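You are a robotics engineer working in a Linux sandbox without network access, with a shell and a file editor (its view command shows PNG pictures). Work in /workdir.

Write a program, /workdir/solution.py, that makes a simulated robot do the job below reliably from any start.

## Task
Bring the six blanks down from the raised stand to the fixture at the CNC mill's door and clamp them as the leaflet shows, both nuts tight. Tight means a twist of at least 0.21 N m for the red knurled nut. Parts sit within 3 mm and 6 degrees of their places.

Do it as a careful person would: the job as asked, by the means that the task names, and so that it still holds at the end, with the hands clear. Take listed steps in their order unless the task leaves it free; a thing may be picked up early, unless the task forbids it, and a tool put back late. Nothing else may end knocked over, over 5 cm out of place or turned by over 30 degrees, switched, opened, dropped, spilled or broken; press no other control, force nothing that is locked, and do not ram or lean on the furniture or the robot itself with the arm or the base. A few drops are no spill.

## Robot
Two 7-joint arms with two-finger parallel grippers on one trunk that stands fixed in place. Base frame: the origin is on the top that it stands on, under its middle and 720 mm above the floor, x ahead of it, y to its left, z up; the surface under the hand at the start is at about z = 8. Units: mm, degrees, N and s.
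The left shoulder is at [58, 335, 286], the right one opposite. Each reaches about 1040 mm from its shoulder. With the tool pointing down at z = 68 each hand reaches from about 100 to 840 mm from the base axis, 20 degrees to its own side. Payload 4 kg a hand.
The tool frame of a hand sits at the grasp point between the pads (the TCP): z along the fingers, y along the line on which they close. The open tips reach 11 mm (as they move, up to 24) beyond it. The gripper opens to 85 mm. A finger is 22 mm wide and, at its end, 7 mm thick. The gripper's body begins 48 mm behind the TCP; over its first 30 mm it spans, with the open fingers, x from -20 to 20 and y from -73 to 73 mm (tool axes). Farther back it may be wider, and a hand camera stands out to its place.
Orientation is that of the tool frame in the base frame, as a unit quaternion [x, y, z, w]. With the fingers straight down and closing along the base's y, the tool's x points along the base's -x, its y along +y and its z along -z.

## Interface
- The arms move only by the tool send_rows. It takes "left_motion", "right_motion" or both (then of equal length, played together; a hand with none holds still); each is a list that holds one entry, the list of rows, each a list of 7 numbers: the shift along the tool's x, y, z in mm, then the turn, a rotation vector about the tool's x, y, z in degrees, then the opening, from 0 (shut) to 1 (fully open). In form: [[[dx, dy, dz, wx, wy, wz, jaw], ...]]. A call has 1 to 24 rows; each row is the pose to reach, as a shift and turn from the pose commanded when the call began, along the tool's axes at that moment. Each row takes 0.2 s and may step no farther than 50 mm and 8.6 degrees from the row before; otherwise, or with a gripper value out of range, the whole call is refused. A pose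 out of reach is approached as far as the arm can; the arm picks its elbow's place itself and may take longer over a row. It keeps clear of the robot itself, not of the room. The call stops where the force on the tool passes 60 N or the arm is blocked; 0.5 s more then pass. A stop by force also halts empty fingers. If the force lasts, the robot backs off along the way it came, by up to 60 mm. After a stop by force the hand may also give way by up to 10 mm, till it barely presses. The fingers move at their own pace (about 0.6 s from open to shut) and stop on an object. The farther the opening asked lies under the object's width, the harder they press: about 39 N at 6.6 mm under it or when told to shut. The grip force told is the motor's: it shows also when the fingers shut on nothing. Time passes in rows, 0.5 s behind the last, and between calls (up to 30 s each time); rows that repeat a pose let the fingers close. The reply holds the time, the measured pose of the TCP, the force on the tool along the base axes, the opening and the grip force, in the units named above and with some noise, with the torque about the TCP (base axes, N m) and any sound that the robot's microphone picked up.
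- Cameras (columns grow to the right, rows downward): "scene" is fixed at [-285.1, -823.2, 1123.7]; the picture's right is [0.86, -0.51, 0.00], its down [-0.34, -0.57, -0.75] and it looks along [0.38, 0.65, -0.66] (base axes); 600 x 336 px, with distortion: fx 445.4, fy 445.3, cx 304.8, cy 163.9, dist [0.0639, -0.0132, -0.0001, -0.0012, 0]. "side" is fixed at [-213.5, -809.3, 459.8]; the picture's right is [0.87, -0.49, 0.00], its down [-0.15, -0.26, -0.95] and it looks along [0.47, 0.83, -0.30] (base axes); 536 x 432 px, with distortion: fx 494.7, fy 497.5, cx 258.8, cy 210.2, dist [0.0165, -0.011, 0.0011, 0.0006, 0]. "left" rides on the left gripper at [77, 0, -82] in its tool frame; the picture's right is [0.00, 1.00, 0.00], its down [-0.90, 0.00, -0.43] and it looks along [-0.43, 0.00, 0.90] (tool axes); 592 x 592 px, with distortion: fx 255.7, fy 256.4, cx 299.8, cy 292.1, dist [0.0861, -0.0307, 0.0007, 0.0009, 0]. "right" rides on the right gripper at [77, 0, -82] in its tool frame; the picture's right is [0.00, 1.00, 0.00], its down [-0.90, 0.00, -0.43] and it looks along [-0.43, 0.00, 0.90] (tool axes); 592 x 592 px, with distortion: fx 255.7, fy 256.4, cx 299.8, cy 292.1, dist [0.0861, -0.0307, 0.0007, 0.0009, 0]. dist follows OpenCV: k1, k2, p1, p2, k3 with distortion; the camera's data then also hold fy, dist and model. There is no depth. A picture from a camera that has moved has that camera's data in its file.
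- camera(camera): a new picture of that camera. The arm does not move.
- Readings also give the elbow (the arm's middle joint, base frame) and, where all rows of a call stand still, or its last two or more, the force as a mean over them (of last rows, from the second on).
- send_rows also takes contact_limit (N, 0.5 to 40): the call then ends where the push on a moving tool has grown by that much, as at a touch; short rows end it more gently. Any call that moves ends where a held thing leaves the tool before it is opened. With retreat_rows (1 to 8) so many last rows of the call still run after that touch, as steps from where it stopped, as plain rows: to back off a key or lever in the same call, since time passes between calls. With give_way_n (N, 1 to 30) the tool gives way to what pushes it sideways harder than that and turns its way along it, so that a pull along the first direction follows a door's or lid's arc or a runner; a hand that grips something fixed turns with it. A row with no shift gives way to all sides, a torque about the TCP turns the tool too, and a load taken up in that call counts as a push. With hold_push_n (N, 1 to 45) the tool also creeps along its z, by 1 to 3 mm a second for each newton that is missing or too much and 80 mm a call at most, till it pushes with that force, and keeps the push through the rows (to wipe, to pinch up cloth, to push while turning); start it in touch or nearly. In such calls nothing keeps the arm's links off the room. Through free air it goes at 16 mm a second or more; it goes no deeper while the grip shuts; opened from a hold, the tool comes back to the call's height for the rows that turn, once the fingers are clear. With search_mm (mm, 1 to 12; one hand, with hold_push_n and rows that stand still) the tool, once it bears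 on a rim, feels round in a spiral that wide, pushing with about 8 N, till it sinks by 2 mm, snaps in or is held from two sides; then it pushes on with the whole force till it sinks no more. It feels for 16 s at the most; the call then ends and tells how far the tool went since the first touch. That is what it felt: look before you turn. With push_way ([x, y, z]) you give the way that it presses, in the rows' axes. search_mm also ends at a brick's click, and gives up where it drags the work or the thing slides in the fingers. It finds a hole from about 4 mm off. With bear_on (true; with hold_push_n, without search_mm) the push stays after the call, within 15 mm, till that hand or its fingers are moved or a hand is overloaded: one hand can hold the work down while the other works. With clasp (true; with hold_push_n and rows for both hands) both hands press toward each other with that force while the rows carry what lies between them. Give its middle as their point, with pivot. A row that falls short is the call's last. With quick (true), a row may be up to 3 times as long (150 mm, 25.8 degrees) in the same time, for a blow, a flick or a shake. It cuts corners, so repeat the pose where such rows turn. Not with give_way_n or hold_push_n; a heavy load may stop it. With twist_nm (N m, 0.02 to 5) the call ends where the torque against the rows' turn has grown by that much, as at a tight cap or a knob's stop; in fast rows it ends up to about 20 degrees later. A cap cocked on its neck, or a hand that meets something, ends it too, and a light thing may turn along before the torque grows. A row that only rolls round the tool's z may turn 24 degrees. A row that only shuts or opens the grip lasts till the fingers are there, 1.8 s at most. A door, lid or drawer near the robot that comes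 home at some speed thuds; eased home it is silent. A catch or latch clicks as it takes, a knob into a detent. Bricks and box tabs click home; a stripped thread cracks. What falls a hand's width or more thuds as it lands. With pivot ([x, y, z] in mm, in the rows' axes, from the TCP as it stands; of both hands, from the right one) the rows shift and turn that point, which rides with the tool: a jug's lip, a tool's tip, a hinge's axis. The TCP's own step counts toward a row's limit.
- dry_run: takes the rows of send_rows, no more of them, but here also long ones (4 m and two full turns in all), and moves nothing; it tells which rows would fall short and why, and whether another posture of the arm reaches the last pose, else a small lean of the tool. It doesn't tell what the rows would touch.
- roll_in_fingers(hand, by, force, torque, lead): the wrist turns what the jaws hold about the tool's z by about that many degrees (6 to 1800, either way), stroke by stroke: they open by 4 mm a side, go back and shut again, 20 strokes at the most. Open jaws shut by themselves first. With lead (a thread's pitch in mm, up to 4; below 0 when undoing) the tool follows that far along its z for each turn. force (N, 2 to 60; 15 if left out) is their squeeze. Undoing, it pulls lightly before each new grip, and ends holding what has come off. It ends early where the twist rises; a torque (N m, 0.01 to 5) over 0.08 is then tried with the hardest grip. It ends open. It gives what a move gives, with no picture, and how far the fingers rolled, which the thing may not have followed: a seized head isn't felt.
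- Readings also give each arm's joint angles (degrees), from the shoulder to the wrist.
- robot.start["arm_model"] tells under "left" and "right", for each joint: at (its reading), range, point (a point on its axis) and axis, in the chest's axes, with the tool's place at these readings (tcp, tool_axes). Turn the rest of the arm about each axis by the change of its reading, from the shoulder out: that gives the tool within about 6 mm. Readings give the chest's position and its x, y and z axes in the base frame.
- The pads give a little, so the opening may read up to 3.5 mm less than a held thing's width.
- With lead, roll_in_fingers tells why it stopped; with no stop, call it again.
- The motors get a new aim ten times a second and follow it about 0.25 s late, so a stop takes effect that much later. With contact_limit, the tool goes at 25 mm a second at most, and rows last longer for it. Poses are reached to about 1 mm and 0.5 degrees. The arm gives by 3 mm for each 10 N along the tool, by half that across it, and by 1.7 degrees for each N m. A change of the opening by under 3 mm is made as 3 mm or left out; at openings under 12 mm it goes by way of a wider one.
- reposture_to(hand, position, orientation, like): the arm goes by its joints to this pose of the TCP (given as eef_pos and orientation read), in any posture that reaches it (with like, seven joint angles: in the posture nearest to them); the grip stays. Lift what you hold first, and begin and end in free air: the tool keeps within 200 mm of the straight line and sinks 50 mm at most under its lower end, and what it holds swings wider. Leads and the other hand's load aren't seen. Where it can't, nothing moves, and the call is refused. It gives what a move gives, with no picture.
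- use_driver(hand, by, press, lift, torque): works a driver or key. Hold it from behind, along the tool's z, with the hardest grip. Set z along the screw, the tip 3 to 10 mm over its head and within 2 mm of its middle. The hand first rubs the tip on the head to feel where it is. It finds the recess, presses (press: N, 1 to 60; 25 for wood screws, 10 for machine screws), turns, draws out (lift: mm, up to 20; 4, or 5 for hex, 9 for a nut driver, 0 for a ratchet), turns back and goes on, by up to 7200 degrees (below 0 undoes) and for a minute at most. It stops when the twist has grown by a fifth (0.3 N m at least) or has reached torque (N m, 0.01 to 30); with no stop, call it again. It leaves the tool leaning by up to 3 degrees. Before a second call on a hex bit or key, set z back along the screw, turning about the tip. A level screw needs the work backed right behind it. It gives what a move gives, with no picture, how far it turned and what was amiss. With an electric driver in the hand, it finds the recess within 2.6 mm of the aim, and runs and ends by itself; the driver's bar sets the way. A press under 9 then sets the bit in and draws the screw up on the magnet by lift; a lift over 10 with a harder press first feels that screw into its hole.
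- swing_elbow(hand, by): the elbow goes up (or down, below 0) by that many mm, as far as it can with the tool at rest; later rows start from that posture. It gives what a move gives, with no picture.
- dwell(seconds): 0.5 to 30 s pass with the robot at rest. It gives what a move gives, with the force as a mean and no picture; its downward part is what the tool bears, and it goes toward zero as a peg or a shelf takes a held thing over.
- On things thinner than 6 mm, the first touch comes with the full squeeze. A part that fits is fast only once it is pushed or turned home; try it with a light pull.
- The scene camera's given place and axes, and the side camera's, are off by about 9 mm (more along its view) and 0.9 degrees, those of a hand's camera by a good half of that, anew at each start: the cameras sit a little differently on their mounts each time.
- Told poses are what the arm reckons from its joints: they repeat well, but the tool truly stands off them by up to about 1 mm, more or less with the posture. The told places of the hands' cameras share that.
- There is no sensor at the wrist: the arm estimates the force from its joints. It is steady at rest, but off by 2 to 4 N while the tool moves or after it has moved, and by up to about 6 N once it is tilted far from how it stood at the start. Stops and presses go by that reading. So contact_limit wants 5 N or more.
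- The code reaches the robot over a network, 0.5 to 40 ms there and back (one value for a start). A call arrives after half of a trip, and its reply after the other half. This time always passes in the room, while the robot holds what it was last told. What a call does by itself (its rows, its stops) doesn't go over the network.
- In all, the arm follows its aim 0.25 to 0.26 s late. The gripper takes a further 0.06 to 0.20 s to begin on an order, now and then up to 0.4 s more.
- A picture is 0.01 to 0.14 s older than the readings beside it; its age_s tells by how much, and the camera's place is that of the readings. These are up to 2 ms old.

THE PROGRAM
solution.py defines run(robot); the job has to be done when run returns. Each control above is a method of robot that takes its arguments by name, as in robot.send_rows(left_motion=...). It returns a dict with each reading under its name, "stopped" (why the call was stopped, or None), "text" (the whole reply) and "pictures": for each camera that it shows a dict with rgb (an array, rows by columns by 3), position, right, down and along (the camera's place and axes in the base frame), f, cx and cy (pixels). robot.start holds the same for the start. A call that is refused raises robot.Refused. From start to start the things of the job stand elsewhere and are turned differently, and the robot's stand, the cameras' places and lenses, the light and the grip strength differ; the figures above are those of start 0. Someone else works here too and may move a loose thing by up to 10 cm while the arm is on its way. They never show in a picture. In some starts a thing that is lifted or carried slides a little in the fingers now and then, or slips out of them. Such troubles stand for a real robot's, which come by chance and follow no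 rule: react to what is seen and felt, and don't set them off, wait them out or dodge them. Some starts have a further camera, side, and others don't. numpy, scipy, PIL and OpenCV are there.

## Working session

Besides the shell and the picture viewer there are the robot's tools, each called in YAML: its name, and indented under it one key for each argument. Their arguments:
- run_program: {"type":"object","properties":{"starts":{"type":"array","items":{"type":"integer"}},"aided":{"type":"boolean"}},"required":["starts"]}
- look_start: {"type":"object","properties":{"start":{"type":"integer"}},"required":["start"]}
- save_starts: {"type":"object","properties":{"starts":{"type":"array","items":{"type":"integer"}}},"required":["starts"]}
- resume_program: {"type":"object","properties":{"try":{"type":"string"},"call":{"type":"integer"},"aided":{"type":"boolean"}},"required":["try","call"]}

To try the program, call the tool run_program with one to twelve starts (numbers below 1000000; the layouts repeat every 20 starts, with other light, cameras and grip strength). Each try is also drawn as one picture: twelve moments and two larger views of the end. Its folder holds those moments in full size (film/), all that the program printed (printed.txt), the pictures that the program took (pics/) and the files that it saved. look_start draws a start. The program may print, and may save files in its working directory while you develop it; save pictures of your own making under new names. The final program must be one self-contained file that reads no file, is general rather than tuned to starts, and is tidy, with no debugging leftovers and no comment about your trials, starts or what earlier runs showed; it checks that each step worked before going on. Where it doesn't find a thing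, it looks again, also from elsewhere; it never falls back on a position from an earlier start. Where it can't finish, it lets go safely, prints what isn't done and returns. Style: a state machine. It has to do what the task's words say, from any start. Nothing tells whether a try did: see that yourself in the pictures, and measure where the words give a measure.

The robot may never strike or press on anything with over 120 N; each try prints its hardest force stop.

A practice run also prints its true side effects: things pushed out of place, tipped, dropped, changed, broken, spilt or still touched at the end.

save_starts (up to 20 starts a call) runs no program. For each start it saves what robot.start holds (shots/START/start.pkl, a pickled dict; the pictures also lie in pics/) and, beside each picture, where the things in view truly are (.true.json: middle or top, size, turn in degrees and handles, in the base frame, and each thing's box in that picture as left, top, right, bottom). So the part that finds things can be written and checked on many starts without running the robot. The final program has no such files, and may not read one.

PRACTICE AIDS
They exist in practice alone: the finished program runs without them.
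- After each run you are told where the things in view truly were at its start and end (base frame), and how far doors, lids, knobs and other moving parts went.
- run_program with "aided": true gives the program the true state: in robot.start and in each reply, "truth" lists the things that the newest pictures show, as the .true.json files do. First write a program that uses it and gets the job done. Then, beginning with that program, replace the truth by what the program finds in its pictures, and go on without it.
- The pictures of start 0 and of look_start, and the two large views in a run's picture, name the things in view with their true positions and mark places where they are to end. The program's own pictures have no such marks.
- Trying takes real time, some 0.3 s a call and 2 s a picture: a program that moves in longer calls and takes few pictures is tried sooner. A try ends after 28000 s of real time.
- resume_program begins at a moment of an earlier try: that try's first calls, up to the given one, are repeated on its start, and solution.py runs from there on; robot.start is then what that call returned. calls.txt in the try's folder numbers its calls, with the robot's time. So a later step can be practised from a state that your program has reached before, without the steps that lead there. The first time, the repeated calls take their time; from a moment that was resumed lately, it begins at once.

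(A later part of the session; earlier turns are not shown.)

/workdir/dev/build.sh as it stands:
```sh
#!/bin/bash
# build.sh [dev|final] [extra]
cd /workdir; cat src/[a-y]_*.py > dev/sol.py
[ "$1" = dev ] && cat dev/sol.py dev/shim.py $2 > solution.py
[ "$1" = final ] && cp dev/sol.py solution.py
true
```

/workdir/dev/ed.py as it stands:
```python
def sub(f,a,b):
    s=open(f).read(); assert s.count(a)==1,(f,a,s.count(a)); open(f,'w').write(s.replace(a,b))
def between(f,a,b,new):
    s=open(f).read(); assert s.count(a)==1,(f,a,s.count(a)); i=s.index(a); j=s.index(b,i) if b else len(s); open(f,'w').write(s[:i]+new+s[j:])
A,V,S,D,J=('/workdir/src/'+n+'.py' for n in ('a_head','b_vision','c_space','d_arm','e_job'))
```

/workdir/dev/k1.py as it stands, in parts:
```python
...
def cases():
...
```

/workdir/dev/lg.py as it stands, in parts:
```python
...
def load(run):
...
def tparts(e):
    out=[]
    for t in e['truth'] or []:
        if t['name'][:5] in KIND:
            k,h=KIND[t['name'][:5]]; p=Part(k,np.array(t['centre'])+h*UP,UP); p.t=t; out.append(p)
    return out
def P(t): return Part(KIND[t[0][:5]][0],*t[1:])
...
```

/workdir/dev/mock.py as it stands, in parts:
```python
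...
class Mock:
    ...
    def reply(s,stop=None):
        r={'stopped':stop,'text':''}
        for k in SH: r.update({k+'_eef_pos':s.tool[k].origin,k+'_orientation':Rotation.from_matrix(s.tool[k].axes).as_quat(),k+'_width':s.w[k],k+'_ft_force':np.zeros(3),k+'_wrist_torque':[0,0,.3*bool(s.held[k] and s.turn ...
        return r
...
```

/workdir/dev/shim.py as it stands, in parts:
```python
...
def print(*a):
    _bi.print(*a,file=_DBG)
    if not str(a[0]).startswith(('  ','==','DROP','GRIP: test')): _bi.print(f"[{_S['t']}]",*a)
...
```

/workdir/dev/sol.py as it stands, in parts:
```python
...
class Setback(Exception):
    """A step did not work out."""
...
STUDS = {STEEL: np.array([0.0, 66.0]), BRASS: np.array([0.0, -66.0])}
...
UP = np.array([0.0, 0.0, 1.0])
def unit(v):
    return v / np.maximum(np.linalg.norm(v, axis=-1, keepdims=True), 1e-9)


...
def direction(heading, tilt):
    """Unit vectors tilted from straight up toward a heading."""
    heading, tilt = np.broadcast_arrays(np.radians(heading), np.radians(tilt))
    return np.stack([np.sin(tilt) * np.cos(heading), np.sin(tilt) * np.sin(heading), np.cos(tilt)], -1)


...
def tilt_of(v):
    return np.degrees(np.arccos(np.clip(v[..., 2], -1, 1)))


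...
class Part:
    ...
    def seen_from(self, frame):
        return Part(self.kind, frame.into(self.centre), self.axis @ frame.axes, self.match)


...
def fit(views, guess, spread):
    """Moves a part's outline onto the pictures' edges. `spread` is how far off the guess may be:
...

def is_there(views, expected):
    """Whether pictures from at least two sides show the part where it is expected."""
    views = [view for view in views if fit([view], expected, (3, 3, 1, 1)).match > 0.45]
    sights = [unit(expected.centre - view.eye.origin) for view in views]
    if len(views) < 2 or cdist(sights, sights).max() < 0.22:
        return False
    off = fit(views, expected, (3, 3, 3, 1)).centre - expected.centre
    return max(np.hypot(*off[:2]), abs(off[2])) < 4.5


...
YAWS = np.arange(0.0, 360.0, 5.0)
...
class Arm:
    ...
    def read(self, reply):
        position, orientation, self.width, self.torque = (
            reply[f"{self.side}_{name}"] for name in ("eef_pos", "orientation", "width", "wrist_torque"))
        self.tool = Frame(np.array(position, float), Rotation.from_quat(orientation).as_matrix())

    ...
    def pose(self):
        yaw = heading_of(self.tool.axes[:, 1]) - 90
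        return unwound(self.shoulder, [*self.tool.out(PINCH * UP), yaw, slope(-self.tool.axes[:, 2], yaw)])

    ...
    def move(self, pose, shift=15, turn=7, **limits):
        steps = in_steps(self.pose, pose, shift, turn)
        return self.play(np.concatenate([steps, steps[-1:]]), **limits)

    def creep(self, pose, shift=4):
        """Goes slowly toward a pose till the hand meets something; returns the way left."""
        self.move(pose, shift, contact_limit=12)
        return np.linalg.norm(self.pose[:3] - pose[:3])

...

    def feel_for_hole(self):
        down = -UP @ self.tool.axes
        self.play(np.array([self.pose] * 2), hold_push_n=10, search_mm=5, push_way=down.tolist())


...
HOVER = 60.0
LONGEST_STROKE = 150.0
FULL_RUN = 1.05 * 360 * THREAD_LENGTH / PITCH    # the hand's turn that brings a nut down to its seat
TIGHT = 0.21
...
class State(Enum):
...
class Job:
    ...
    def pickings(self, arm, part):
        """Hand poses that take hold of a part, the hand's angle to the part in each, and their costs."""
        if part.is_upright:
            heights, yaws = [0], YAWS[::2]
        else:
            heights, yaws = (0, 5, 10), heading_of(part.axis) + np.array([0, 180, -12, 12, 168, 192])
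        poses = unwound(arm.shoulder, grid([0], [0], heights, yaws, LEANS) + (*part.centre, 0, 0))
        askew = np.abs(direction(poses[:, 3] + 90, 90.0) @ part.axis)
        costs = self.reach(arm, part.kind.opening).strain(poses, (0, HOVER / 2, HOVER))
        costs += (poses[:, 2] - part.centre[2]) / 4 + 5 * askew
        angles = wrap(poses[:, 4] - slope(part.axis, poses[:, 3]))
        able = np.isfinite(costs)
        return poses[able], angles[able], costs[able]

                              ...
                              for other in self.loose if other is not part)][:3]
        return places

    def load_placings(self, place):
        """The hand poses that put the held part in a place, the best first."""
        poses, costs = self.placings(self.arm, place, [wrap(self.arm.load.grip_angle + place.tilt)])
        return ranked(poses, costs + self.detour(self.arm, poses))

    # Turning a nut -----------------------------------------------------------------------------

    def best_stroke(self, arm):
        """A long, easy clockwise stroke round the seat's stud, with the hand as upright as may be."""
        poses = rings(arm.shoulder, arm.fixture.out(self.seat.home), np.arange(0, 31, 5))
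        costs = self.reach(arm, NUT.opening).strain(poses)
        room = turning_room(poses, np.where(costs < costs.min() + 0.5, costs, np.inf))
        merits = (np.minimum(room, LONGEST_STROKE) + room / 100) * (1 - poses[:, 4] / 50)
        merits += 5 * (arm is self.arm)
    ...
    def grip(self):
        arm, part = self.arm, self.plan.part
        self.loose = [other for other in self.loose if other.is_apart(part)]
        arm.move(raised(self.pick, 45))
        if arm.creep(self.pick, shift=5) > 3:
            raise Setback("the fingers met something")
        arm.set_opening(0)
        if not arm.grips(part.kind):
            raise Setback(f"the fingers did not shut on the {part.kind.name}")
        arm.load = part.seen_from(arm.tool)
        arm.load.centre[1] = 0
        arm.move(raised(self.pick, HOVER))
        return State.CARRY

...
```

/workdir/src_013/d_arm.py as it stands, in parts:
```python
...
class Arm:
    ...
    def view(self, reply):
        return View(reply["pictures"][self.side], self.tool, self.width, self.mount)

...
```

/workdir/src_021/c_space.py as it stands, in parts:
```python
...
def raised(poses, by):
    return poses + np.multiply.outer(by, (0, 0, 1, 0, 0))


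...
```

```bash
cd /workdir && sed -n '/def lower/,/def run_down/p' src_021/e_job.py; grep -n -A3 "def creep" src_021/d_arm.py; for r in 023_start103 023_start107 023_start111 023_start54 022_start56; do echo $r; grep -B3 -A2 "search_mm" runs/$r/debug.txt | sed 's/ Tz.*el[0-9]*//' | cut -c1-210 | head -7; done
```

```text
    def lower(self):
        arm, place = self.arm, self.plan.place
        arm.load = find_held(arm.look(), arm.load)
        yaw, lean = arm.pose[3], wrap(arm.load.grip_angle + place.tilt)
        if abs(lean - arm.pose[4]) > 6:
            raise Setback(f"the {place.kind.name} has turned in the fingers")
        pinch = arm.fixture.out(place.centre) + attitude(yaw, lean) @ (PINCH * UP - arm.load.centre)
        target = np.array([*pinch, yaw, lean])
        if arm.creep(raised(target, place.entry + 12), shift=5) > 3:
            raise Setback(f"something lies under the {place.kind.name}")
        arm.move(raised(target, place.entry + 6))
        arm.creep(raised(target, -3), shift=3 if place.entry > 5 else 1.5)
        slack = np.clip(place.entry / 3, 1.6, 6)
        if place.entry and arm.pose[2] > target[2] + slack:
            arm.feel_for_hole()
            arm.creep(raised(arm.pose, min(target[2] - 3 - arm.pose[2], -0.5)), shift=3)
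            if arm.pose[2] > target[2] + 7:
                raise Setback(f"the {place.kind.name} does not go home")
        return State.START_THREAD if place is self.seat and place.kind is NUT else State.RELEASE

    def start_thread(self):
        arm = self.arm
        poses = np.array([turned(arm.pose, angle) for angle in YAWS[::-1]])
        room = turning_room(poses, self.reach(arm, NUT.let_go).strain(poses))[-1]
        arm.move(turned(arm.pose, np.clip(room - 5, 0, 90)))
        before = arm.pose[2]
        arm.move(raised(arm.pose, 6.5))
        if arm.pose[2] > before + 2.5:
            raise Setback("the nut has not caught the thread")
        arm.move(raised(arm.pose, -4))
        arm.load, self.seat.filled = None, True
        arm.set_opening(NUT.let_go + 3)
        arm.move(raised(arm.pose, 25))
        return State.RUN_DOWN

    def run_down(self):
96:    def creep(self, pose, shift=4):
97-        """Goes slowly toward a pose till the hand meets something; returns the way left."""
98-        self.move(pose, shift, contact_limit=12)
99-        return np.linalg.norm(self.pose[:3] - pose[:3])
023_start103
  184.9 l [196.5 253.6 113.1 -89.8  25.3] w25.5 g22.7 F[ 1.6  0.1 -3.8] {'contact_limit': 12} 
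  185.8 l [196.1 253.3 106.5 -90.4  25.5] w25.5 g22.6 F[ 1.6 -0.6 -2.6]  
  187.4 l [195.4 252.9  98.3 -89.8  25.2] w25.5 g22.7 F[ 0.6 -2.1 -2. ] {'contact_limit': 12} ['stopped in row 6 (left hand): the force on the tool changed by as much as was asked']
  190.3 l [195.  252.6  89.1 -89.7  26. ] w25.5 g22.9 F[ 1.2 -1.1 -1.8]d from two sides; the commanded pose is now the measured one']
  191.5 l [195.  252.4  88.8 -89.7  26.1] w25.5 g22.3 F[ 1.2 -1.   6.6] {'contact_limit': 12} 
== RELEASE t=191.5 call=109 wall=305 brass blank 1
023_start107
  187.2 l [ 197.1  205.1  113.3 -109.9   25.4] w26.0 g30.4 F[-1.9 -1.3  0.2] {'contact_limit': 12} 
  188.2 l [ 195.9  204.6  107.1 -109.9   24.9] w26.0 g29.6 F[-2.6 -0.7 -0.1]  
  189.8 l [ 196.2  204.9  100.6 -110.    25.1] w26.0 g29.9 F[-0.2 -0.5 -0.2] {'contact_limit': 12} ['stopped in row 5 (left hand): the force on the tool changed by as much as was asked']
  194.9 l [ 195.1  201.9   88.6 -109.9   25.4] w26.0 g29.5 F[-2.7  1.2  0. ]d from two sides; the commanded pose is now the measured one']
  195.8 l [ 195.1  201.7   88.3 -109.9   25.4] w26.0 g29.4 F[-2.9  1.7  9.1] {'contact_limit': 12} 
== RELEASE t=195.8 call=111 wall=312 brass blank 1
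--
023_start111
  86.7 r [194.9 284.1 113.  -79.8  24.9] w26.0 g44.5 F[-0.4 -1.9 -0.3] {'contact_limit': 12} 
  87.7 r [194.7 284.6 107.5 -79.9  25.3] w26.0 g44.2 F[ 0.6 -2.8 -1.7]  
  89.6 r [195.  284.3  98.7 -79.9  25.2] w26.0 g43.5 F[ 0.2 -1.9 -1. ] {'contact_limit': 12} ['stopped in row 7 (right hand): the force on the tool changed by as much as was asked']
  96.4 r [195.  283.1  90.1 -79.2  26.6] w26.0 g43.8 F[ 1.6 -1.6 -1.4]d from two sides; the commanded pose is now the measured one']
  97.5 r [195.  283.2  90.1 -79.1  26.9] w26.0 g43.2 F[ 1.5 -4.4  6.4] {'contact_limit': 12} 
== RELEASE t=97.5 call=44 wall=158 steel blank 1
--
023_start54
  223.1 l [249.8 284.1 113.3 -69.9  24.6] w25.6 g38.4 F[-1.   3.7 -1.4] {'contact_limit': 12} 
  224.1 l [249.8 284.1 105.9 -69.8  24.9] w25.6 g38.3 F[-1.4  3.4 -3.1]  
  226.0 l [249.3 283.6  93.2 -70.2  24.3] w25.6 g38.7 F[-3.3 -0.9 -0.9] {'contact_limit': 12} ['stopped in row 7 (left hand): the force on the tool changed by as much as was asked']
  242.9 l [248.4 282.1  93.1 -70.7  26.9] w25.6 g38.3 F[4.6 6.2 7. ] {'hold_push_n': 10, 'search_mm': 5} ['the left tool went since the first touch: [-1.1, -2.1, -0.2]']
  244.2 l [248.8 282.6  92.8 -70.6  26.7] w25.6 g38.6 F[-1.1  0.6 -2.3] {'contact_limit': 12} ['stopped in row 3 (left hand): the force on the tool changed by as much as was asked']
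== RELEASE t=244.2 call=133 wall=402 brass blank 2
022_start56
  179.9 l [195.7 255.  114.2 -84.9  25.1] w25.5 g33.7 F[ 0.4  0.2 -0.4] {'contact_limit': 12} 
  180.8 l [195.8 254.7 107.7 -85.5  25. ] w25.5 g33.7 F[ 0.4 -0.8 -0.4]  
  182.0 l [195.5 254.8 106.6 -85.5  25. ] w25.5 g33.9 F[-0.7 -0.8 -0.3] {'contact_limit': 12} ['stopped in row 3 (left hand): the force on the tool changed by as much as was asked']
  188.8 l [196.1 251.3  94.4 -85.4  25.3] w25.5 g33.5 F[-1.2 -1.9 -2.3]d from two sides; the commanded pose is now the measured one']
  189.9 l [196.1 251.3  94.1 -85.4  25.3] w25.5 g34.7 F[-0.8 -1.6 -1.8] {'contact_limit': 12} ['stopped in row 3 (left hand): the force on the tool changed by as much as was asked']
== RELEASE t=189.9 call=109 wall=260 brass blank 1
--
```

```bash
cd /workdir && tail -n 25 runs/023_start103/solution.py | cut -c1-200; echo ......; tail -n 14 runs/022_start56/solution.py | cut -c1-200; diff <(cat src/*.py) <(head -n 1682 runs/023_start103/solution.py) | head -30
```

```text
        print('  THERE',o,fit(gd,e,(3,3,3,1)).centre-e.centre if len(gd)>1 else None,' '.join(f'm{p.match:.2f}' for p in ps),_d(e)); _LOG[-1]['expected']=tup(e); return o
    fq=find_pose
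    def fq2(v,k,n,ot):
        o=fq(v,k,n,ot); print('  POSE',k.name,n,o and _d(o)); _LOG[-1]['pose']=(k.name,n,o and tup(o)); return o
    g['find_pose']=fq2
    def cc2(v):
        o=cc(v); print('  CAL',o[0].round(2).tolist(),o[1].origin.round(2).tolist(),heading_of(o[1].axes[:,0]).round(2)); _LOG[-1]['cal']=(o[0],o[1].origin,o[1].axes); return o
    def ss2(*a):
        o=ss(*a); print('  STAND',np.array(o).tolist()); return o
    g.update(find_parts=fp2,find_held=fh2,is_there=it2,calibrate_camera=cc2,spot_stand=ss2)
    for st in State:
        n=st.name.lower()
        if hasattr(Job,n):
            def w(self,f=getattr(Job,n),n=st.name):
                _S['state']=n; print(f"== {n} t={_S['t']} call={_S['n']} wall={_tm.time()-_T0:.0f}",self.seat.name if self.seat else '')
                if '_hook' in g: _hook(self,n)
                return f(self)
            setattr(Job,n,w)
_run=run
def run(robot):
    global _T0
    _T0=_tm.time(); _wrap()
    try: _run(_Robot(robot))
    except Exception as e: print('  '+_tb.format_exc()); raise SystemExit(repr(e))
    finally: _pk.dump(_LOG,open('log.pkl','wb'))
......
        n=st.name.lower()
        if hasattr(Job,n):
            def w(self,f=getattr(Job,n),n=st.name):
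                _S['state']=n; print(f"== {n} t={_S['t']} call={_S['n']} wall={_tm.time()-_T0:.0f}",self.seat.name if self.seat else '')
                if '_hook' in g: _hook(self,n)
                return f(self)
            setattr(Job,n,w)
_run=run
def run(robot):
    global _T0
    _T0=_tm.time(); _wrap()
    try: _run(_Robot(robot))
    except Exception as e: print('  '+_tb.format_exc()); raise SystemExit(repr(e))
    finally: _pk.dump(_LOG,open('log.pkl','wb'))
```

```bash
cd /workdir && for n in 010 012 013 014 015 016 019 020 021 022 023; do echo $n lower $(cat runs/${n}_*/debug.txt 2>/dev/null | grep -c "^== LOWER.*blank [123]") search $(cat runs/${n}_*/debug.txt 2>/dev/null | grep -c "search_mm"); done; for r in 023_start103 023_start107 023_start111 023_start54 023_start108 023_start104; do echo $r; grep -h "CAL " runs/$r/debug.txt; grep -B4 "search_mm" runs/$r/debug.txt | grep HELD | cut -c1-250; done
```

```text
010 lower 0 search 0
012 lower 27 search 1
013 lower 69 search 7
014 lower 0 search 0
015 lower 0 search 0
016 lower 22 search 3
019 lower 28 search 2
020 lower 29 search 0
021 lower 0 search 0
022 lower 24 search 4
023 lower 48 search 9
023_start103
  CAL [1.96, -2.65, -2.62, -0.06, -0.61, 0.55] [214.0, 350.39, -0.08] 0.09
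  CAL [2.74, 2.04, 0.05, -0.31, -0.22, 0.63] [212.59, 349.33, -0.2] 0.1
  HELD was [-0.2  0.  15.9] 25.3 now [-0.2  0.  15.9] 25.3 same brass[196.  253.2 180.8] tilt0@113 m0.82 <brass err[-0.  -0.8 -0.2] t0> 
023_start107
  CAL [-1.85, 0.98, -4.99, -0.13, 0.12, 0.09] [213.8, 301.25, -0.11] 0.22
  CAL [2.71, 2.67, 0.07, -0.25, 0.01, -0.54] [212.08, 300.42, -0.04] 0.12
  HELD was [-1.   0.  15.7] 25.2 now [-1.   0.  15.7] 25.2 same brass[195.7 203.3 180.6] tilt0@144 m0.93 <brass err[-0.3 -2.8 -0.4] t0> 
  HELD was [-0.4  0.  16.2] 25.0 now [-0.4  0.  16.2] 25.0 same brass[250.  235.  180.4] tilt0@37 m0.83 <brass err[-0.1 -1.1 -0.6] t0> 
  HELD was [-0.7  0.  15.8] 20.0 now [-0.7  0.  15.8] 20.0 same brass[196.8 265.7 180.6] tilt0@76 m0.95 <brass err[ 0.8 -0.3 -0.4] t0> 
023_start111
  CAL [4.47, 3.39, -9.56, -0.04, -0.18, 0.23] [212.09, 249.42, -0.1] 0.14
  CAL [-0.64, 1.92, -6.36, 0.13, 0.55, -0.06] [212.88, 249.31, -0.15] 0.13
  HELD was [-0.6  0.  16.5] 25.0 now [-0.6  0.  16.5] 25.0 same steel[194.8 283.9 180.6] tilt0@22 m0.84 <steel err[-0.2 -1.1  0.6] t0> 
  HELD was [ 0.3  0.  15.5] 24.9 now [ 0.3  0.  15.5] 24.9 same brass[194.6 214.5 181.3] tilt0@-120 m0.82 <brass err[-0.4 -0.5  4.3] t0> 
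023_start54
  CAL [-5.37, -1.1, 6.13, -0.14, 0.45, 0.21] [213.65, 350.02, -0.08] 0.13
  CAL [-1.92, -0.19, -0.68, 0.21, 0.41, -0.31] [212.31, 348.27, -0.29] 0.01
  HELD was [ 0.2  0.  15.5] 24.7 now [ 0.2  0.  15.5] 24.7 same brass[249.3 283.8 181.3] tilt0@161 m0.80 <brass err[ 0.3 -1.2  4.3] t1> 
023_start108
  CAL [3.62, 6.56, -5.33, 0.06, -0.1, 0.35] [213.36, 350.46, -0.12] 0.28
  CAL [-2.04, 3.88, 10.98, 0.21, 0.51, -0.22] [213.11, 350.83, -0.01] -0.02
  HELD was [-0.5  0.  15.5] 25.4 now [-0.5  0.  15.5] 25.4 same steel[195.5 385.7 181.1] tilt0@-44 m0.91 <steel err[0.5 0.8 0.1] t0> 
023_start104
  CAL [0.53, -0.19, 0.62, 0.32, -0.48, -0.33] [213.65, 249.84, -0.2] 0.05
  CAL [-0.19, -1.67, -6.3, 0.28, 0.25, 0.05] [212.94, 249.55, -0.25] 0.17
  HELD was [-0.6  0.  16.4] 25.0 now [-0.6  0.  16.4] 25.0 same steel[194.8 283.5 180.7] tilt1@178 m0.88 <steel err[ 0.9 -1.5 -0.3] t1> 
```

```bash
cd /workdir && cp -r src src_023 && cat > dev/e30.py <<'EOF'
from ed import *
between(D,'\n    def feel_for_hole(self):',None,'')
sub(D,'''        position, orientation, self.width, self.torque = (
            reply[f"{self.side}_{name}"] for name in ("eef_pos", "orientation", "width", "wrist_torque"))
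''','''        position, orientation, self.width, self.force, self.torque = (
            reply[f"{self.side}_{name}"]
            for name in ("eef_pos", "orientation", "width", "ft_force", "wrist_torque"))
''')
between(J,'''        arm.move(raised(target, place.entry + 6))
        sag =''','''        return State.START_THREAD if''','''        if not any(self.sink(target + (*aside, 0, 0)) for aside in PROBES):
            raise Setback(f"the {place.kind.name} does not go home")
''')
sub(J,'''    # Turning a nut ---''','''    def sink(self, target):
        """Lowers the held part by touch, and tells whether it got down to the target. After a first
        touch the hand goes on from where a chamfer has guided it."""
        arm, place = self.arm, self.plan.place
        start = raised(target, place.entry + 6)
        if arm.pose[2] < start[2]:
            arm.move(raised(arm.pose, start[2] - arm.pose[2]))
        arm.move(start)
        sag = max(target[2] - place.centre[2], 0)    # one picture tells this poorly, so touch decides
        bottom, shift = raised(target, -3 - sag), 3 if place.entry > 5 else 1.5
        arm.creep(bottom, shift)
        if arm.pose[2] > target[2] + 1.6:
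            arm.creep(raised(arm.pose, bottom[2] - arm.pose[2]), shift)
        return arm.pose[2] < target[2] + 7

    # Turning a nut ---''')
sub(J,'''LONGEST_STROKE = 150.0
''','''PROBES = [np.zeros(3), *2.5 * direction([0, 180, 60, 240, 120, 300], 90.0)]    # to feel for a pocket
LONGEST_STROKE = 150.0
''')
sub(J,'''        if arm.pose[2] > before + 2.5:
''','''        if arm.pose[2] > before + 2.5 and arm.force[2] > -8:
''')
EOF
cd dev && python e30.py && cd .. && grep -h -A4 "^== START_THREAD" runs/02[0-3]*/debug.txt | grep -v "^--" | awk '/^==/{n=0} {n++} n==2||n==3||n==4' | sed 's/ Tz.*//' | head -40; grep -n "def raised" -A6 src/c_space.py
```

```text
  393.5 r [ 212.9  413.8  134.4 -104.5   24.6] w29.5 g38.8 F[ 3.1 -1.5  4.9]
  394.5 r [ 212.8  413.8  134.5 -104.6   24.5] w29.5 g38.7 F[ 3.9  2.2 -3. ]
  395.4 r [ 213.   413.8  134.5 -104.6   24.2] w29.5 g38.8 F[3.9 0.  1.4]
  1030.1 r [212.5 282.1 134.8 -85.1  19.6] w29.2 g39.0 F[ 2.9 -1.   4.7]
  1031.0 r [212.6 282.2 134.8 -85.2  19.4] w29.2 g39.0 F[ 3.8  2.3 -4.1]
  1031.9 r [212.5 282.2 134.8 -85.   19.4] w29.2 g39.0 F[ 2.  -3.2  1. ]
  474.0 r [ 212.3  415.2  134.9 -105.2   25.7] w29.1 g43.5 F[ 0.5 -0.1  3.9]
  474.9 r [ 212.3  415.2  134.9 -105.2   25.5] w29.1 g43.8 F[ 0.8  2.9 -3.5]
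  475.9 r [ 212.3  415.2  134.8 -105.    25.3] w29.1 g44.2 F[ 0.5  1.  -0.7]
  808.8 r [212.2 283.4 135.5 170.1  10.3] w30.1 g43.3 F[ 0.6 -3.8  5.3]
  809.7 r [212.2 283.4 135.5 170.1  10.3] w30.1 g43.7 F[ 1.9  1.  -3.9]
  810.6 r [212.2 283.3 135.5 170.1  10.2] w30.1 g44.1 F[ 1.4 -0.9  1.8]
  506.7 r [ 212.7  416.7  136.2 -105.2   24.9] w30.0 g33.6 F[-1.8 -1.3 -0.6]
  507.6 r [ 212.7  416.7  136.2 -105.2   24.5] w30.0 g33.8 F[ -1.3   0.5 -11.5]
  508.6 r [ 212.7  416.7  136.2 -105.2   24.5] w30.0 g33.8 F[-2.1 -3.1 -7.6]
  836.3 r [ 211.3  287.5  148.3 -145.1   33.3] w29.7 g33.1 F[-1.6 -0.3  0.7]
  837.2 r [ 211.6  287.4  155.1 -145.    33.3] w29.7 g34.1 F[-0.9 -1.7 -0.4]
START_THREAD: the nut has not caught the thread
  846.5 r [ 214.7  286.5  148.5 -144.9   32.9] w29.7 g34.2 F[-0.4 -0.9  0.4]
  847.4 r [ 215.2  287.4  155.2 -144.8   32.9] w29.7 g34.1 F[-0.7 -1.1 -1.2]
START_THREAD: the nut has not caught the thread
  908.4 r [212.8 284.3 134.9 -79.6  20.4] w29.7 g33.5 F[-1.9 -2.2  4.8]
  909.3 r [212.8 284.4 134.9 -79.7  20.3] w29.7 g33.5 F[-0.7  1.3 -5.7]
  910.2 r [212.8 284.3 135.  -79.6  20.2] w29.7 g33.8 F[-0.8 -0.9  1. ]
  405.2 l [213.1 416.1 135.4  54.6  24.4] w29.2 g24.9 F[ 3.9  2.6 -1.5]
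  406.1 l [213.1 416.  135.6  54.8  24.1] w29.2 g24.9 F[  5.    3.7 -22.9]
  407.0 l [213.  416.  135.5  54.7  24.2] w29.2 g24.6 F[  4.1   3.3 -10.6]
  775.4 r [ 212.3  283.2  134.5 -129.9   24.9] w29.9 g24.5 F[-1.  -4.9  8.1]
  776.3 r [ 212.4  283.2  134.5 -130.    24.6] w29.9 g24.7 F[-1.  -2.1 -5.6]
  777.2 r [ 212.4  283.2  134.6 -129.9   24.6] w29.9 g24.8 F[-1.6 -3.6 -0.4]
  382.6 r [ 212.7  415.2  135.5 -105.    25. ] w29.2 g23.2 F[ 3.6 -3.2  2.2]
  383.5 r [ 212.7  415.2  135.4 -105.    24.6] w29.2 g23.0 F[ 3.3  2.3 -5.1]
  384.4 r [ 212.7  415.2  135.5 -105.    24.7] w29.2 g22.8 F[ 1.6  1.2 -1.7]
  712.3 r [ 212.8  283.7  134.2 -100.    19.8] w30.0 g22.6 F[2.1 0.8 2.3]
  713.3 r [ 212.7  283.6  134.3 -100.2   19.5] w30.0 g22.7 F[ 3.5  4.5 -6.2]
  714.2 r [ 212.7  283.7  134.3 -100.2   19.6] w30.0 g22.5 F[ 2.8  2.1 -0.5]
  481.1 r [ 213.4  316.2  135.3 -125.5   24.9] w30.1 g21.9 F[ 0.7 -4.1  5. ]
  482.0 r [ 213.4  316.2  135.3 -125.4   24.7] w30.1 g22.1 F[ 2.8  1.6 -3.8]
  482.9 r [ 213.4  316.2  135.3 -125.4   24.7] w30.1 g21.9 F[ 2.1 -0.8  1.4]
  733.1 r [ 213.4  184.2  135.6 -135.2   25.1] w29.1 g22.0 F[-0.6 -3.5  6.6]
162:def raised(poses, by):
163-    return poses + np.multiply.outer(by, (0, 0, 1, 0, 0))
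164-
165-
166-def turned(pose, clockwise):
167-    return pose - np.array([0, 0, 0, clockwise, 0])
168-
```

```bash
cd /workdir && cat > dev/e31.py <<'EOF'
from ed import *
between(V,'def is_there(views, expected):',None,'''def is_cocked(views, blank):
    """Whether the pictures rather show a blank that is jammed aslant in the mouth of its pocket."""
    straight = fit(views, blank, (3, 3, 3, 1))
    rivals = [fit(views, Part(blank.kind, blank.centre + 4 * UP + 28 * (axis - UP), axis), (3, 3, 3, 5))
              for axis in direction(np.arange(0, 360, 60), 12.0)]
    return any(not rival.is_upright and rival.match > straight.match + 0.1 for rival in rivals)


def is_there(views, expected):
    """Whether pictures from at least two sides show the part where it is expected."""
    matches = {view: fit([view], expected, (3, 3, 1, 1)).match for view in views}
    clear, fair = ([view for view in views if matches[view] > least] for least in (0.45, 0.25))
    sights = [unit(expected.centre - view.eye.origin) for view in clear]
    if len(clear) < 2 or cdist(sights, sights).max() < 0.22:
        return False
    if expected.kind in STUDS and is_cocked(fair, expected):
        return False
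    off = fit(clear, expected, (3, 3, 3, 1)).centre - expected.centre
    return max(np.hypot(*off[:2]), abs(off[2])) < 4.5
''')
sub(J,'''        if part.is_upright:
            heights, yaws = [0], YAWS[::2]''','''        if tilt_of(part.axis) < 20:
            heights, yaws = [0], YAWS[::2]''')
sub(J,'''        arm.load = part.seen_from(arm.tool)
        arm.load.centre[1] = 0
''','''        held = part.seen_from(arm.tool)    # the pads centre it and square it up between them
        arm.load = Part(part.kind, held.centre * (1, 0, 1), unit(held.axis * (1, 0, 1)))
''')
EOF
cd dev && python e31.py && cd .. && bash dev/build.sh dev && cat > dev/k2.py <<'EOF'
from k1 import *
def one(c):
    run,i,es=c; x=P(es[-1]['expected']); vs=[view(e) for e in es]
    if x.kind not in STUDS: return None
    T=[p.t for e in es for p in tparts(e)]; t=min(T,key=lambda t:np.linalg.norm(t['centre']-x.middle))
    t0=time.time(); o=is_there(vs,x); dt=time.time()-t0
    al=[v for v in vs if fit([v],x,(3,3,1,1)).match>.25]
    return run,i,round(t['tilt']),round(np.linalg.norm(t['centre']-x.middle),1),len(vs),o,len(al)>0 and is_cocked(al,x),dt
if __name__=='__main__':
    import time
    with Pool(2) as P_: R=[r for r in P_.map(one,cases(),4) if r]
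    print(len(R),np.mean([r[-1] for r in R]))
    for r in R:
        if r[6] or r[5]!=(r[2]<3 and r[3]<3.5): print(r)
EOF
cd dev && sed -i '1a import time' k2.py && time python k2.py
```

```text
209 0.2091409555462559
('012_start29', 39, 0, np.float64(1.4), 4, False, False, 0.17348861694335938)
('013_start36', 22, 12, np.float64(6.2), 2, False, True, 0.1732640266418457)
('016_start33', 37, 0, np.float64(0.9), 2, False, True, 0.1929917335510254)
('023_start104', 15, 13, np.float64(5.9), 3, False, True, 0.2874569892883301)
('023_start104', 38, 13, np.float64(6.5), 5, False, True, 0.41530847549438477)
('023_start108', 33, 0, np.float64(0.8), 2, False, True, 0.17985033988952637)
real	0m40.438s
user	1m17.038s
sys	0m1.943s
```

```bash
cd /workdir/dev && time python smoke.py 7 2>&1 | tail -5
```

```text
[560.1] The knurled nut over the steel blanks bears 0.30 N m.
[777.4] The knurled nut over the brass blanks bears 0.30 N m.
[787.0] The fixture is loaded and both nuts are tight.
real	0m9.365s
user	0m15.389s
sys	0m0.748s
```

run_program:
  starts: [107,111,54,103]
  aided: true

```text
start 107: the program ran to its end; ended at 924 s after 454 calls; force stops 0; side effects: none; picture: runs/026_start107/film.png
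truly, at the start (base frame, mm): steel flange blank middle [204.0, 643.0, 111.0], turned -90.0 degrees; steel flange blank middle [204.0, 507.0, 111.0], turned -90.0 degrees; steel flange blank middle [276.0, 575.0, 111.0], turned -90.0 degrees; brass flange blank middle [204.0, 575.0, 111.0], turned -90.0 degrees; brass flange blank middle [276.0, 643.0, 111.0], turned -90.0 degrees; brass flange blank middle [276.0, 507.0, 111.0], turned -90.0 degrees; bell clamp middle [364.0, 94.0, 20.0], turned -86.0 degrees; bell clamp middle [266.0, 11.0, 20.0], turned 17.0 degrees; red knurled nut middle [205.0, 143.0, 10.0], turned 46.0 degrees; red knurled nut middle [92.0, 92.0, 10.0], turned -177.0 degrees; bench mill door middle [408.0, 598.0, 229.0], slid to 305.0 (shut 0.0, open 305.0)
truly, at the end (base frame, mm): steel flange blank middle [248.0, 366.0, 78.0], turned -135.0 degrees; steel flange blank middle [195.0, 397.0, 78.0], turned -119.0 degrees; steel flange blank middle [194.0, 335.0, 78.0], turned -155.0 degrees; brass flange blank middle [249.0, 234.0, 78.0], turned -98.0 degrees; brass flange blank middle [195.0, 203.0, 78.0], turned 0.0 degrees; brass flange blank middle [195.0, 265.0, 78.0], turned -86.0 degrees; bell clamp middle [213.0, 235.0, 93.0], turned -56.0 degrees; bell clamp middle [212.0, 366.0, 93.0], turned 27.0 degrees; leaflet middle [474.0, -235.0, 133.0], turned -101.0 degrees
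truly, parts that move: bench mill door slides from 0 (shut) to 305 (open) mm: 305 at the start, 305 to 305 on the way, 305 at the end
[655.8] The knurled nut over the steel blanks bears 0.27 N m.
[914.0] The knurled nut over the brass blanks bears 0.32 N m.
[924.4] The fixture is loaded and both nuts are tight.

start 111: the program ran to its end; ended at 926 s after 447 calls; force stops 0; side effects: none; picture: runs/026_start111/film.png
truly, at the start (base frame, mm): steel flange blank middle [204.0, 593.0, 111.0], turned -90.0 degrees; steel flange blank middle [204.0, 457.0, 111.0], turned -90.0 degrees; steel flange blank middle [276.0, 525.0, 111.0], turned -90.0 degrees; brass flange blank middle [204.0, 525.0, 111.0], turned -90.0 degrees; brass flange blank middle [276.0, 593.0, 111.0], turned -90.0 degrees; brass flange blank middle [276.0, 457.0, 111.0], turned -90.0 degrees; bell clamp middle [184.0, 32.0, 20.0], turned -137.0 degrees; bell clamp middle [156.0, -83.0, 20.0], turned 177.0 degrees; red knurled nut middle [25.0, 163.0, 10.0], turned 94.0 degrees; red knurled nut middle [214.0, -115.0, 10.0], turned -5.0 degrees; bench mill door middle [408.0, 548.0, 229.0], slid to 305.0 (shut 0.0, open 305.0)
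truly, at the end (base frame, mm): steel flange blank middle [195.0, 347.0, 78.0], turned -145.0 degrees; steel flange blank middle [195.0, 285.0, 78.0], turned -84.0 degrees; steel flange blank middle [249.0, 316.0, 78.0], turned -135.0 degrees; brass flange blank middle [195.0, 215.0, 78.0], turned -155.0 degrees; brass flange blank middle [195.0, 153.0, 78.0], turned -20.0 degrees; brass flange blank middle [249.0, 184.0, 78.0], turned -145.0 degrees; bell clamp middle [212.0, 317.0, 93.0], turned -126.0 degrees; bell clamp middle [212.0, 184.0, 93.0], turned 177.0 degrees; red knurled nut middle [213.0, 316.0, 123.0], turned 46.0 degrees; red knurled nut middle [213.0, 184.0, 123.0], turned -53.0 degrees; leaflet middle [449.0, -274.0, 133.0], turned -103.0 degrees
truly, parts that move: bench mill door slides from 0 (shut) to 305 (open) mm: 305 at the start, 305 to 305 on the way, 305 at the end
[324.6] GRIP: the fingers did not shut on the bell clamp
[649.1] The knurled nut over the steel blanks bears 0.30 N m.
[915.0] The knurled nut over the brass blanks bears 0.38 N m.
[926.0] The fixture is loaded and both nuts are tight.

start 54: the program ran to its end; ended at 980 s after 502 calls; force stops 0; side effects: none; picture: runs/026_start54/film.png
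truly, at the start (base frame, mm): steel flange blank middle [204.0, 693.0, 111.0], turned -90.0 degrees; steel flange blank middle [204.0, 557.0, 111.0], turned -90.0 degrees; steel flange blank middle [276.0, 625.0, 111.0], turned -90.0 degrees; brass flange blank middle [204.0, 625.0, 111.0], turned -90.0 degrees; brass flange blank middle [276.0, 693.0, 111.0], turned -90.0 degrees; brass flange blank middle [276.0, 557.0, 111.0], turned -90.0 degrees; bell clamp middle [253.0, 166.0, 20.0], turned -11.0 degrees; bell clamp middle [319.0, 54.0, 20.0], turned 93.0 degrees; red knurled nut middle [171.0, 195.0, 10.0], turned 173.0 degrees; red knurled nut middle [340.0, 194.0, 10.0], turned 36.0 degrees; bench mill door middle [408.0, 648.0, 229.0], slid to 305.0 (shut 0.0, open 305.0); leaflet middle [532.0, -182.0, 133.0], turned -103.0 degrees
truly, at the end (base frame, mm): steel flange blank middle [195.0, 447.0, 78.0], turned -95.0 degrees; steel flange blank middle [249.0, 416.0, 78.0], turned -115.0 degrees; steel flange blank middle [195.0, 385.0, 78.0], turned -155.0 degrees; brass flange blank middle [249.0, 284.0, 78.0], turned -100.0 degrees; brass flange blank middle [195.0, 253.0, 78.0], turned 10.0 degrees; brass flange blank middle [195.0, 316.0, 78.0], turned -60.0 degrees; bell clamp middle [212.0, 416.0, 93.0], turned 43.0 degrees; bell clamp middle [213.0, 285.0, 93.0], turned 143.0 degrees; red knurled nut middle [213.0, 416.0, 123.0], turned 155.0 degrees; red knurled nut middle [213.0, 284.0, 123.0], turned -30.0 degrees; leaflet middle [532.0, -182.0, 133.0], turned -103.0 degrees
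truly, parts that move: bench mill door slides from 0 (shut) to 305 (open) mm: 305 at the start, 305 to 305 on the way, 305 at the end
[696.1] The knurled nut over the steel blanks bears 0.41 N m.
[722.4] APPROACH: the knurled nut is not as it was last seen
[964.9] The knurled nut over the brass blanks bears 0.37 N m.
[979.7] The fixture is loaded and both nuts are tight.

start 103: the program ran to its end; ended at 1257 s after 669 calls; force stops 0; side effects: none; picture: runs/026_start103/film.png
truly, at the start (base frame, mm): steel flange blank middle [204.0, 693.0, 111.0], turned -90.0 degrees; steel flange blank middle [204.0, 557.0, 111.0], turned -90.0 degrees; steel flange blank middle [276.0, 625.0, 111.0], turned -90.0 degrees; brass flange blank middle [204.0, 625.0, 111.0], turned -90.0 degrees; brass flange blank middle [276.0, 693.0, 111.0], turned -90.0 degrees; brass flange blank middle [276.0, 557.0, 111.0], turned -90.0 degrees; bell clamp middle [262.0, 184.0, 20.0], turned 23.0 degrees; bell clamp middle [151.0, 14.0, 20.0], turned -157.0 degrees; red knurled nut middle [79.0, 165.0, 10.0], turned 52.0 degrees; red knurled nut middle [153.0, 104.0, 10.0], turned -88.0 degrees; bench mill door middle [409.0, 648.0, 229.0], slid to 305.0 (shut 0.0, open 305.0); leaflet middle [461.0, -185.0, 133.0], turned -102.0 degrees
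truly, at the end (base frame, mm): steel flange blank middle [195.0, 447.0, 78.0], turned -96.0 degrees; steel flange blank middle [249.0, 416.0, 78.0], turned -114.0 degrees; steel flange blank middle [195.0, 385.0, 78.0], turned -155.0 degrees; brass flange blank middle [249.0, 284.0, 78.0], turned -99.0 degrees; brass flange blank middle [195.0, 253.0, 78.0], turned 10.0 degrees; brass flange blank middle [195.0, 315.0, 78.0], turned 40.0 degrees; bell clamp middle [213.0, 417.0, 93.0], turned 68.0 degrees; bell clamp middle [213.0, 285.0, 93.0], turned -126.0 degrees; red knurled nut middle [213.0, 284.0, 123.0], turned 27.0 degrees; red knurled nut middle [213.0, 416.0, 123.0], turned 111.0 degrees; leaflet middle [461.0, -185.0, 133.0], turned -102.0 degrees
truly, parts that move: bench mill door slides from 0 (shut) to 305 (open) mm: 305 at the start, 305 to 305 on the way, 305 at the end
[791.4] The knurled nut over the steel blanks bears 0.29 N m.
[792.9] RELEASE: the left hand did not get to its aim
[849.0] The knurled nut over the steel blanks bears 0.31 N m.
[850.7] RELEASE: the left hand did not get to its aim
[896.7] The knurled nut over the steel blanks bears 0.30 N m.
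[898.2] RELEASE: the left hand did not get to its aim
[956.6] The knurled nut over the steel blanks bears 0.27 N m.
[1241.7] The knurled nut over the brass blanks bears 0.21 N m.
[1257.5] The fixture is loaded and both nuts are tight.
```

```bash
cd /workdir; grep -B7 -A4 "^RELEASE: the left" runs/026_start103/debug.txt | cut -c1-260 | head -40; echo; grep -B10 -A8 "^GRIP: the fing" runs/026_start111/debug.txt | cut -c1-260
```

```text
  787.1 l [212.9 415.6 128.3 -24.8  10.1] w37.5 g0.0 F[ 0.  -1.1 -1.6] Tz0.17 q[   1    4   20  141    8   43 -143] el5  
  788.7 l [211.3 416.8 128.  -26.3  10.3] w29.5 g23.2 F[ -7.1 -22.3   2.4] Tz0.24 q[   1    4   20  141    8   43 -141] el5  
  789.8 l [211.6 416.8 127.8 -31.4   9.9] w30.0 g22.5 F[ -3.8 -22.    3.2] Tz0.29 q[   1    4   19  142    9   42 -138] el3 {'twist_nm': 0.75} 
  791.4 l [211.5 416.6 127.7 -31.4   9.9] w38.0 g0.1 F[ 1.3 -0.1  0.2] Tz0.15 q[   1    4   19  142    9   42 -138] el3  
The knurled nut over the steel blanks bears 0.29 N m.
== RELEASE t=791.4 call=427 wall=1191 knurled nut over the steel blanks
  792.9 l [216.8 423.3 187.7 -31.9   9.9] w38.0 g0.0 F[ 0.6 -0.4 -1.3] Tz0.16 q[   2   -6   17  134   12   58 -140] el18  
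RELEASE: the left hand did not get to its aim
== RECOVER t=792.9 call=428 wall=1193 knurled nut over the steel blanks
  794.3 l [216.5 423.2 187.6 -31.7  10. ] w85.2 g0.1 F[ 0.4 -0.7 -1.4] Tz0.26 q[   2   -5   18  134   10   58 -138] el17  
  PIC 45
  FOUND 0.5s brass[196.1 314.7  89. ] tilt0@117 m0.92 <brass err[ 1.1 -0.3 -0. ] t0> | steel[194.7 446.7  89. ] tilt0@-56 m0.79 <steel err[-0.3 -0.3 -0. ] t0> | steel[195.5 384.3  89. ] tilt0@-165 m0.71 <steel err[ 0.5 -0.7 -0. ] t0> | knurl[211.  417.3 135.2]
--
  844.6 l [213.8 415.2 128.7 -24.4  10.3] w37.2 g0.1 F[ 1.6 -0.5 -0.4] Tz0.24 q[  -2    4   17  140    8   44 -143] el4  
  846.3 l [212.  416.5 127.6 -26.6  10.2] w29.5 g22.4 F[ -5.2 -27.4   2.4] Tz0.38 q[  -1    4   17  141    8   43 -142] el4  
  847.5 l [211.4 416.7 127.2 -31.4  10.1] w29.5 g22.7 F[ -4.6 -24.8   3.2] Tz0.44 q[  -1    4   16  142   10   42 -139] el2 {'twist_nm': 0.75} 
  849.0 l [211.2 416.6 127.1 -31.3  10.1] w38.0 g0.0 F[1. 0. 0.] Tz0.2 q[  -1    4   16  142   10   42 -139] el2  
The knurled nut over the steel blanks bears 0.31 N m.
== RELEASE t=849.0 call=466 wall=1283 knurled nut over the steel blanks
  850.7 l [216.1 423.9 187.2 -31.7  10.1] w38.0 g0.1 F[ 1.2 -1.3 -0.3] Tz0.18 q[   0   -6   15  134   12   57 -141] el17  
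RELEASE: the left hand did not get to its aim
== RECOVER t=850.7 call=467 wall=1284 knurled nut over the steel blanks
  852.2 l [216.2 424.3 187.  -31.8   9.9] w85.2 g0.1 F[ 1.4 -1.5 -0.5] Tz0.19 q[  -1   -5   16  134   10   58 -137] el15  
  PIC 46
  FOUND 0.5s brass[196.3 314.9  89. ] tilt0@121 m0.94 <brass err[ 1.3 -0.1 -0. ] t0> | steel[194.8 447.   89. ] tilt0@-59 m0.82 <steel err[-0.2  0.  -0. ] t0> | knurl[211.2 417.6 135.2] tilt0@103 m0.70 <red k err[-1.8  1.6  7.2] t0> | steel[195.6 384.4  89. ] 
--
  892.3 l [214.  415.4 127.7 -24.3   9.8] w37.2 g0.2 F[ 1.4 -0.6  0. ] Tz0.09 q[  -4    4   15  141    8   43 -143] el2  
  894.0 l [212.1 416.4 128.  -26.3  10.4] w29.2 g22.7 F[ -4.7 -24.4   2.3] Tz0.4 q[  -3    4   15  141    9   43 -143] el3  
  895.1 l [211.5 416.8 127.6 -31.2  10.5] w29.5 g23.0 F[ -3.2 -26.    1.6] Tz0.47 q[  -3    4   14  141   10   42 -140] el1 {'twist_nm': 0.75} 
  896.7 l [211.3 416.6 127.6 -31.2  10.5] w37.5 g0.1 F[ 1.  -0.5 -1. ] Tz0.25 q[  -3    4   14  141   10   42 -140] el1  
The knurled nut over the steel blanks bears 0.30 N m.
== RELEASE t=896.7 call=499 wall=1363 knurled nut over the steel blanks
  898.2 l [216.  423.6 187.7 -31.7  10. ] w37.5 g0.1 F[ 1.8 -1.1 -1.4] Tz0.22 q[  -2   -6   13  134   11   58 -140] el15  
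RELEASE: the left hand did not get to its aim
== RECOVER t=898.2 call=500 wall=1365 knurled nut over the steel blanks
  899.7 l [216.4 424.2 187.8 -31.7  10.4] w85.2 g0.1 F[ 1.8 -1.  -0.1] Tz0.25 q[  -2   -4   14  133   10   58 -138] el13  
  PIC 47
  FOUND 0.5s brass[196.1 314.9  89. ] tilt0@121 m0.89 <brass err[ 1.1 -0.1 -0. ] t0> | steel[194.5 447.   89. ] tilt0@-55 m0.78 <steel err[-0.5 -0.  -0. ] t0> | knurl[211.  417.5 135.2] tilt0@110 m0.71 <red k err[-2.   1.5  7.2] t0> | steel[195.4 384.5  89. ] 

  314.3 l [-240.2  800.   290.1  149.9   -0.1] w85.1 g0.0 F[-1.8 -0.7 -1.8] Tz0.08 q[-122   35    1   57   -1   87  153] el3 {'like': [-123, 35, 0, 57, 0, 87, 153]} 
  315.8 r [ 279.9 -239.9  300.3  -44.7    0.1] w42.0 g0.0 F[-0.7  0.6 -1.2] Tz-0.03 q[ 23  -9   1 113   0  76 113] el7  
  317.6 r [251.1 -69.3 204.6 -37.1  17.3] w42.0 g0.0 F[ 1.4 -1.3  2.1] Tz0.11 q[ 36   9   0 117 -21  58 119] el6 {'like': [36, 9, 0, 117, -21, 58, 119]} 
  319.3 r [184.   31.5  94.7 -39.8  24.9] w42.0 g0.1 F[ 2.6 -2.1  1.9] Tz0.0 q[ 47  28  -4 121 -40  38 123] el15 {'like': [50, 27, 0, 121, -42, 39, 125]} 
  PIC 35
  FOUND 0.3s brass[195.3 152.4  89. ] tilt0@-102 m0.92 <brass err[ 0.3  0.4 -0. ] t0> | bell [184.6  31.   35. ] tilt0@-161 m0.84 <bell  err[ 0.6 -1.   0. ] t0>
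== GRIP t=319.3 call=180 wall=449 bell clamp over the steel blanks
  320.6 r [185.3  30.5  80.1 -40.2  24.8] w42.0 g0.1 F[ 1.8 -1.6  3.4] Tz0.02 q[ 46  30  -5 122 -42  35 125] el19  
  323.3 r [184.2  31.4  34.9 -40.2  24.8] w42.0 g0.0 F[-1.3 -2.1  0.3] Tz-0.04 q[ 43  37  -9 124 -47  28 132] el34 {'contact_limit': 12} 
  324.6 r [184.   31.7  35.1 -39.8  25.4] w0.0 g35.9 F[ 0.7 -3.6 -0.7] Tz-0.09 q[ 43  37  -9 123 -47  28 133] el34  
GRIP: the fingers did not shut on the bell clamp
== RECOVER t=324.6 call=183 wall=454 bell clamp over the steel blanks
  325.6 r [184.   31.7  35.  -39.8  25.4] w28.8 g0.0 F[ 0.6 -3.5 -0.6] Tz-0.09 q[ 43  37  -9 123 -47  28 133] el35  
  327.1 r [184.5  31.7  90.1 -39.9  25.3] w28.8 g0.0 F[ 1.8 -3.7 -0.2] Tz-0.09 q[ 47  28  -4 122 -41  38 125] el16  
  328.6 r [184.6  31.7  89.9 -39.9  25.4] w85.1 g0.0 F[ 1.6 -3.7 -0.2] Tz-0.1 q[ 47  28  -4 122 -41  38 125] el15  
  PIC 36
  FOUND 0.3s brass[195.  152.1  89. ] tilt0@-86 m0.88 <brass err[ 0.   0.1 -0. ] t0>
== CHOOSE t=328.6 call=187 wall=459 bell clamp over the steel blanks
== SEARCH t=328.6 call=187 wall=459 bell clamp over the steel blanks
```

```bash
cd /workdir && for r in runs/026_*; do echo $r; awk '/^== /{if(n)print s, n, z; n=0; z=""; on=($2=="LOWER"); s=$6" "$7" "$8} on&&/^  [0-9]/{n++; l=$0; sub(/^[^[]*\[/,"",l); split(l,a," "); z=z" "a[3]}' $r/debug.txt | awk '$4>3'; done
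```

```text
runs/026_start103
brass blank 1 11  113.9 106.9 99.7 99.4 107.3 107. 101.2 101.2 107.6 107.2 89.3
brass blank 2 11  113.1 106.6 99.1 98.8 106.6 106.7 100.3 100.3 106.8 106.8 88.8
runs/026_start107
brass blank 1 11  114.2 107.8 99.9 99.5 108.2 107.3 101.7 101.7 107.9 108. 90.1
runs/026_start111
runs/026_start54
```

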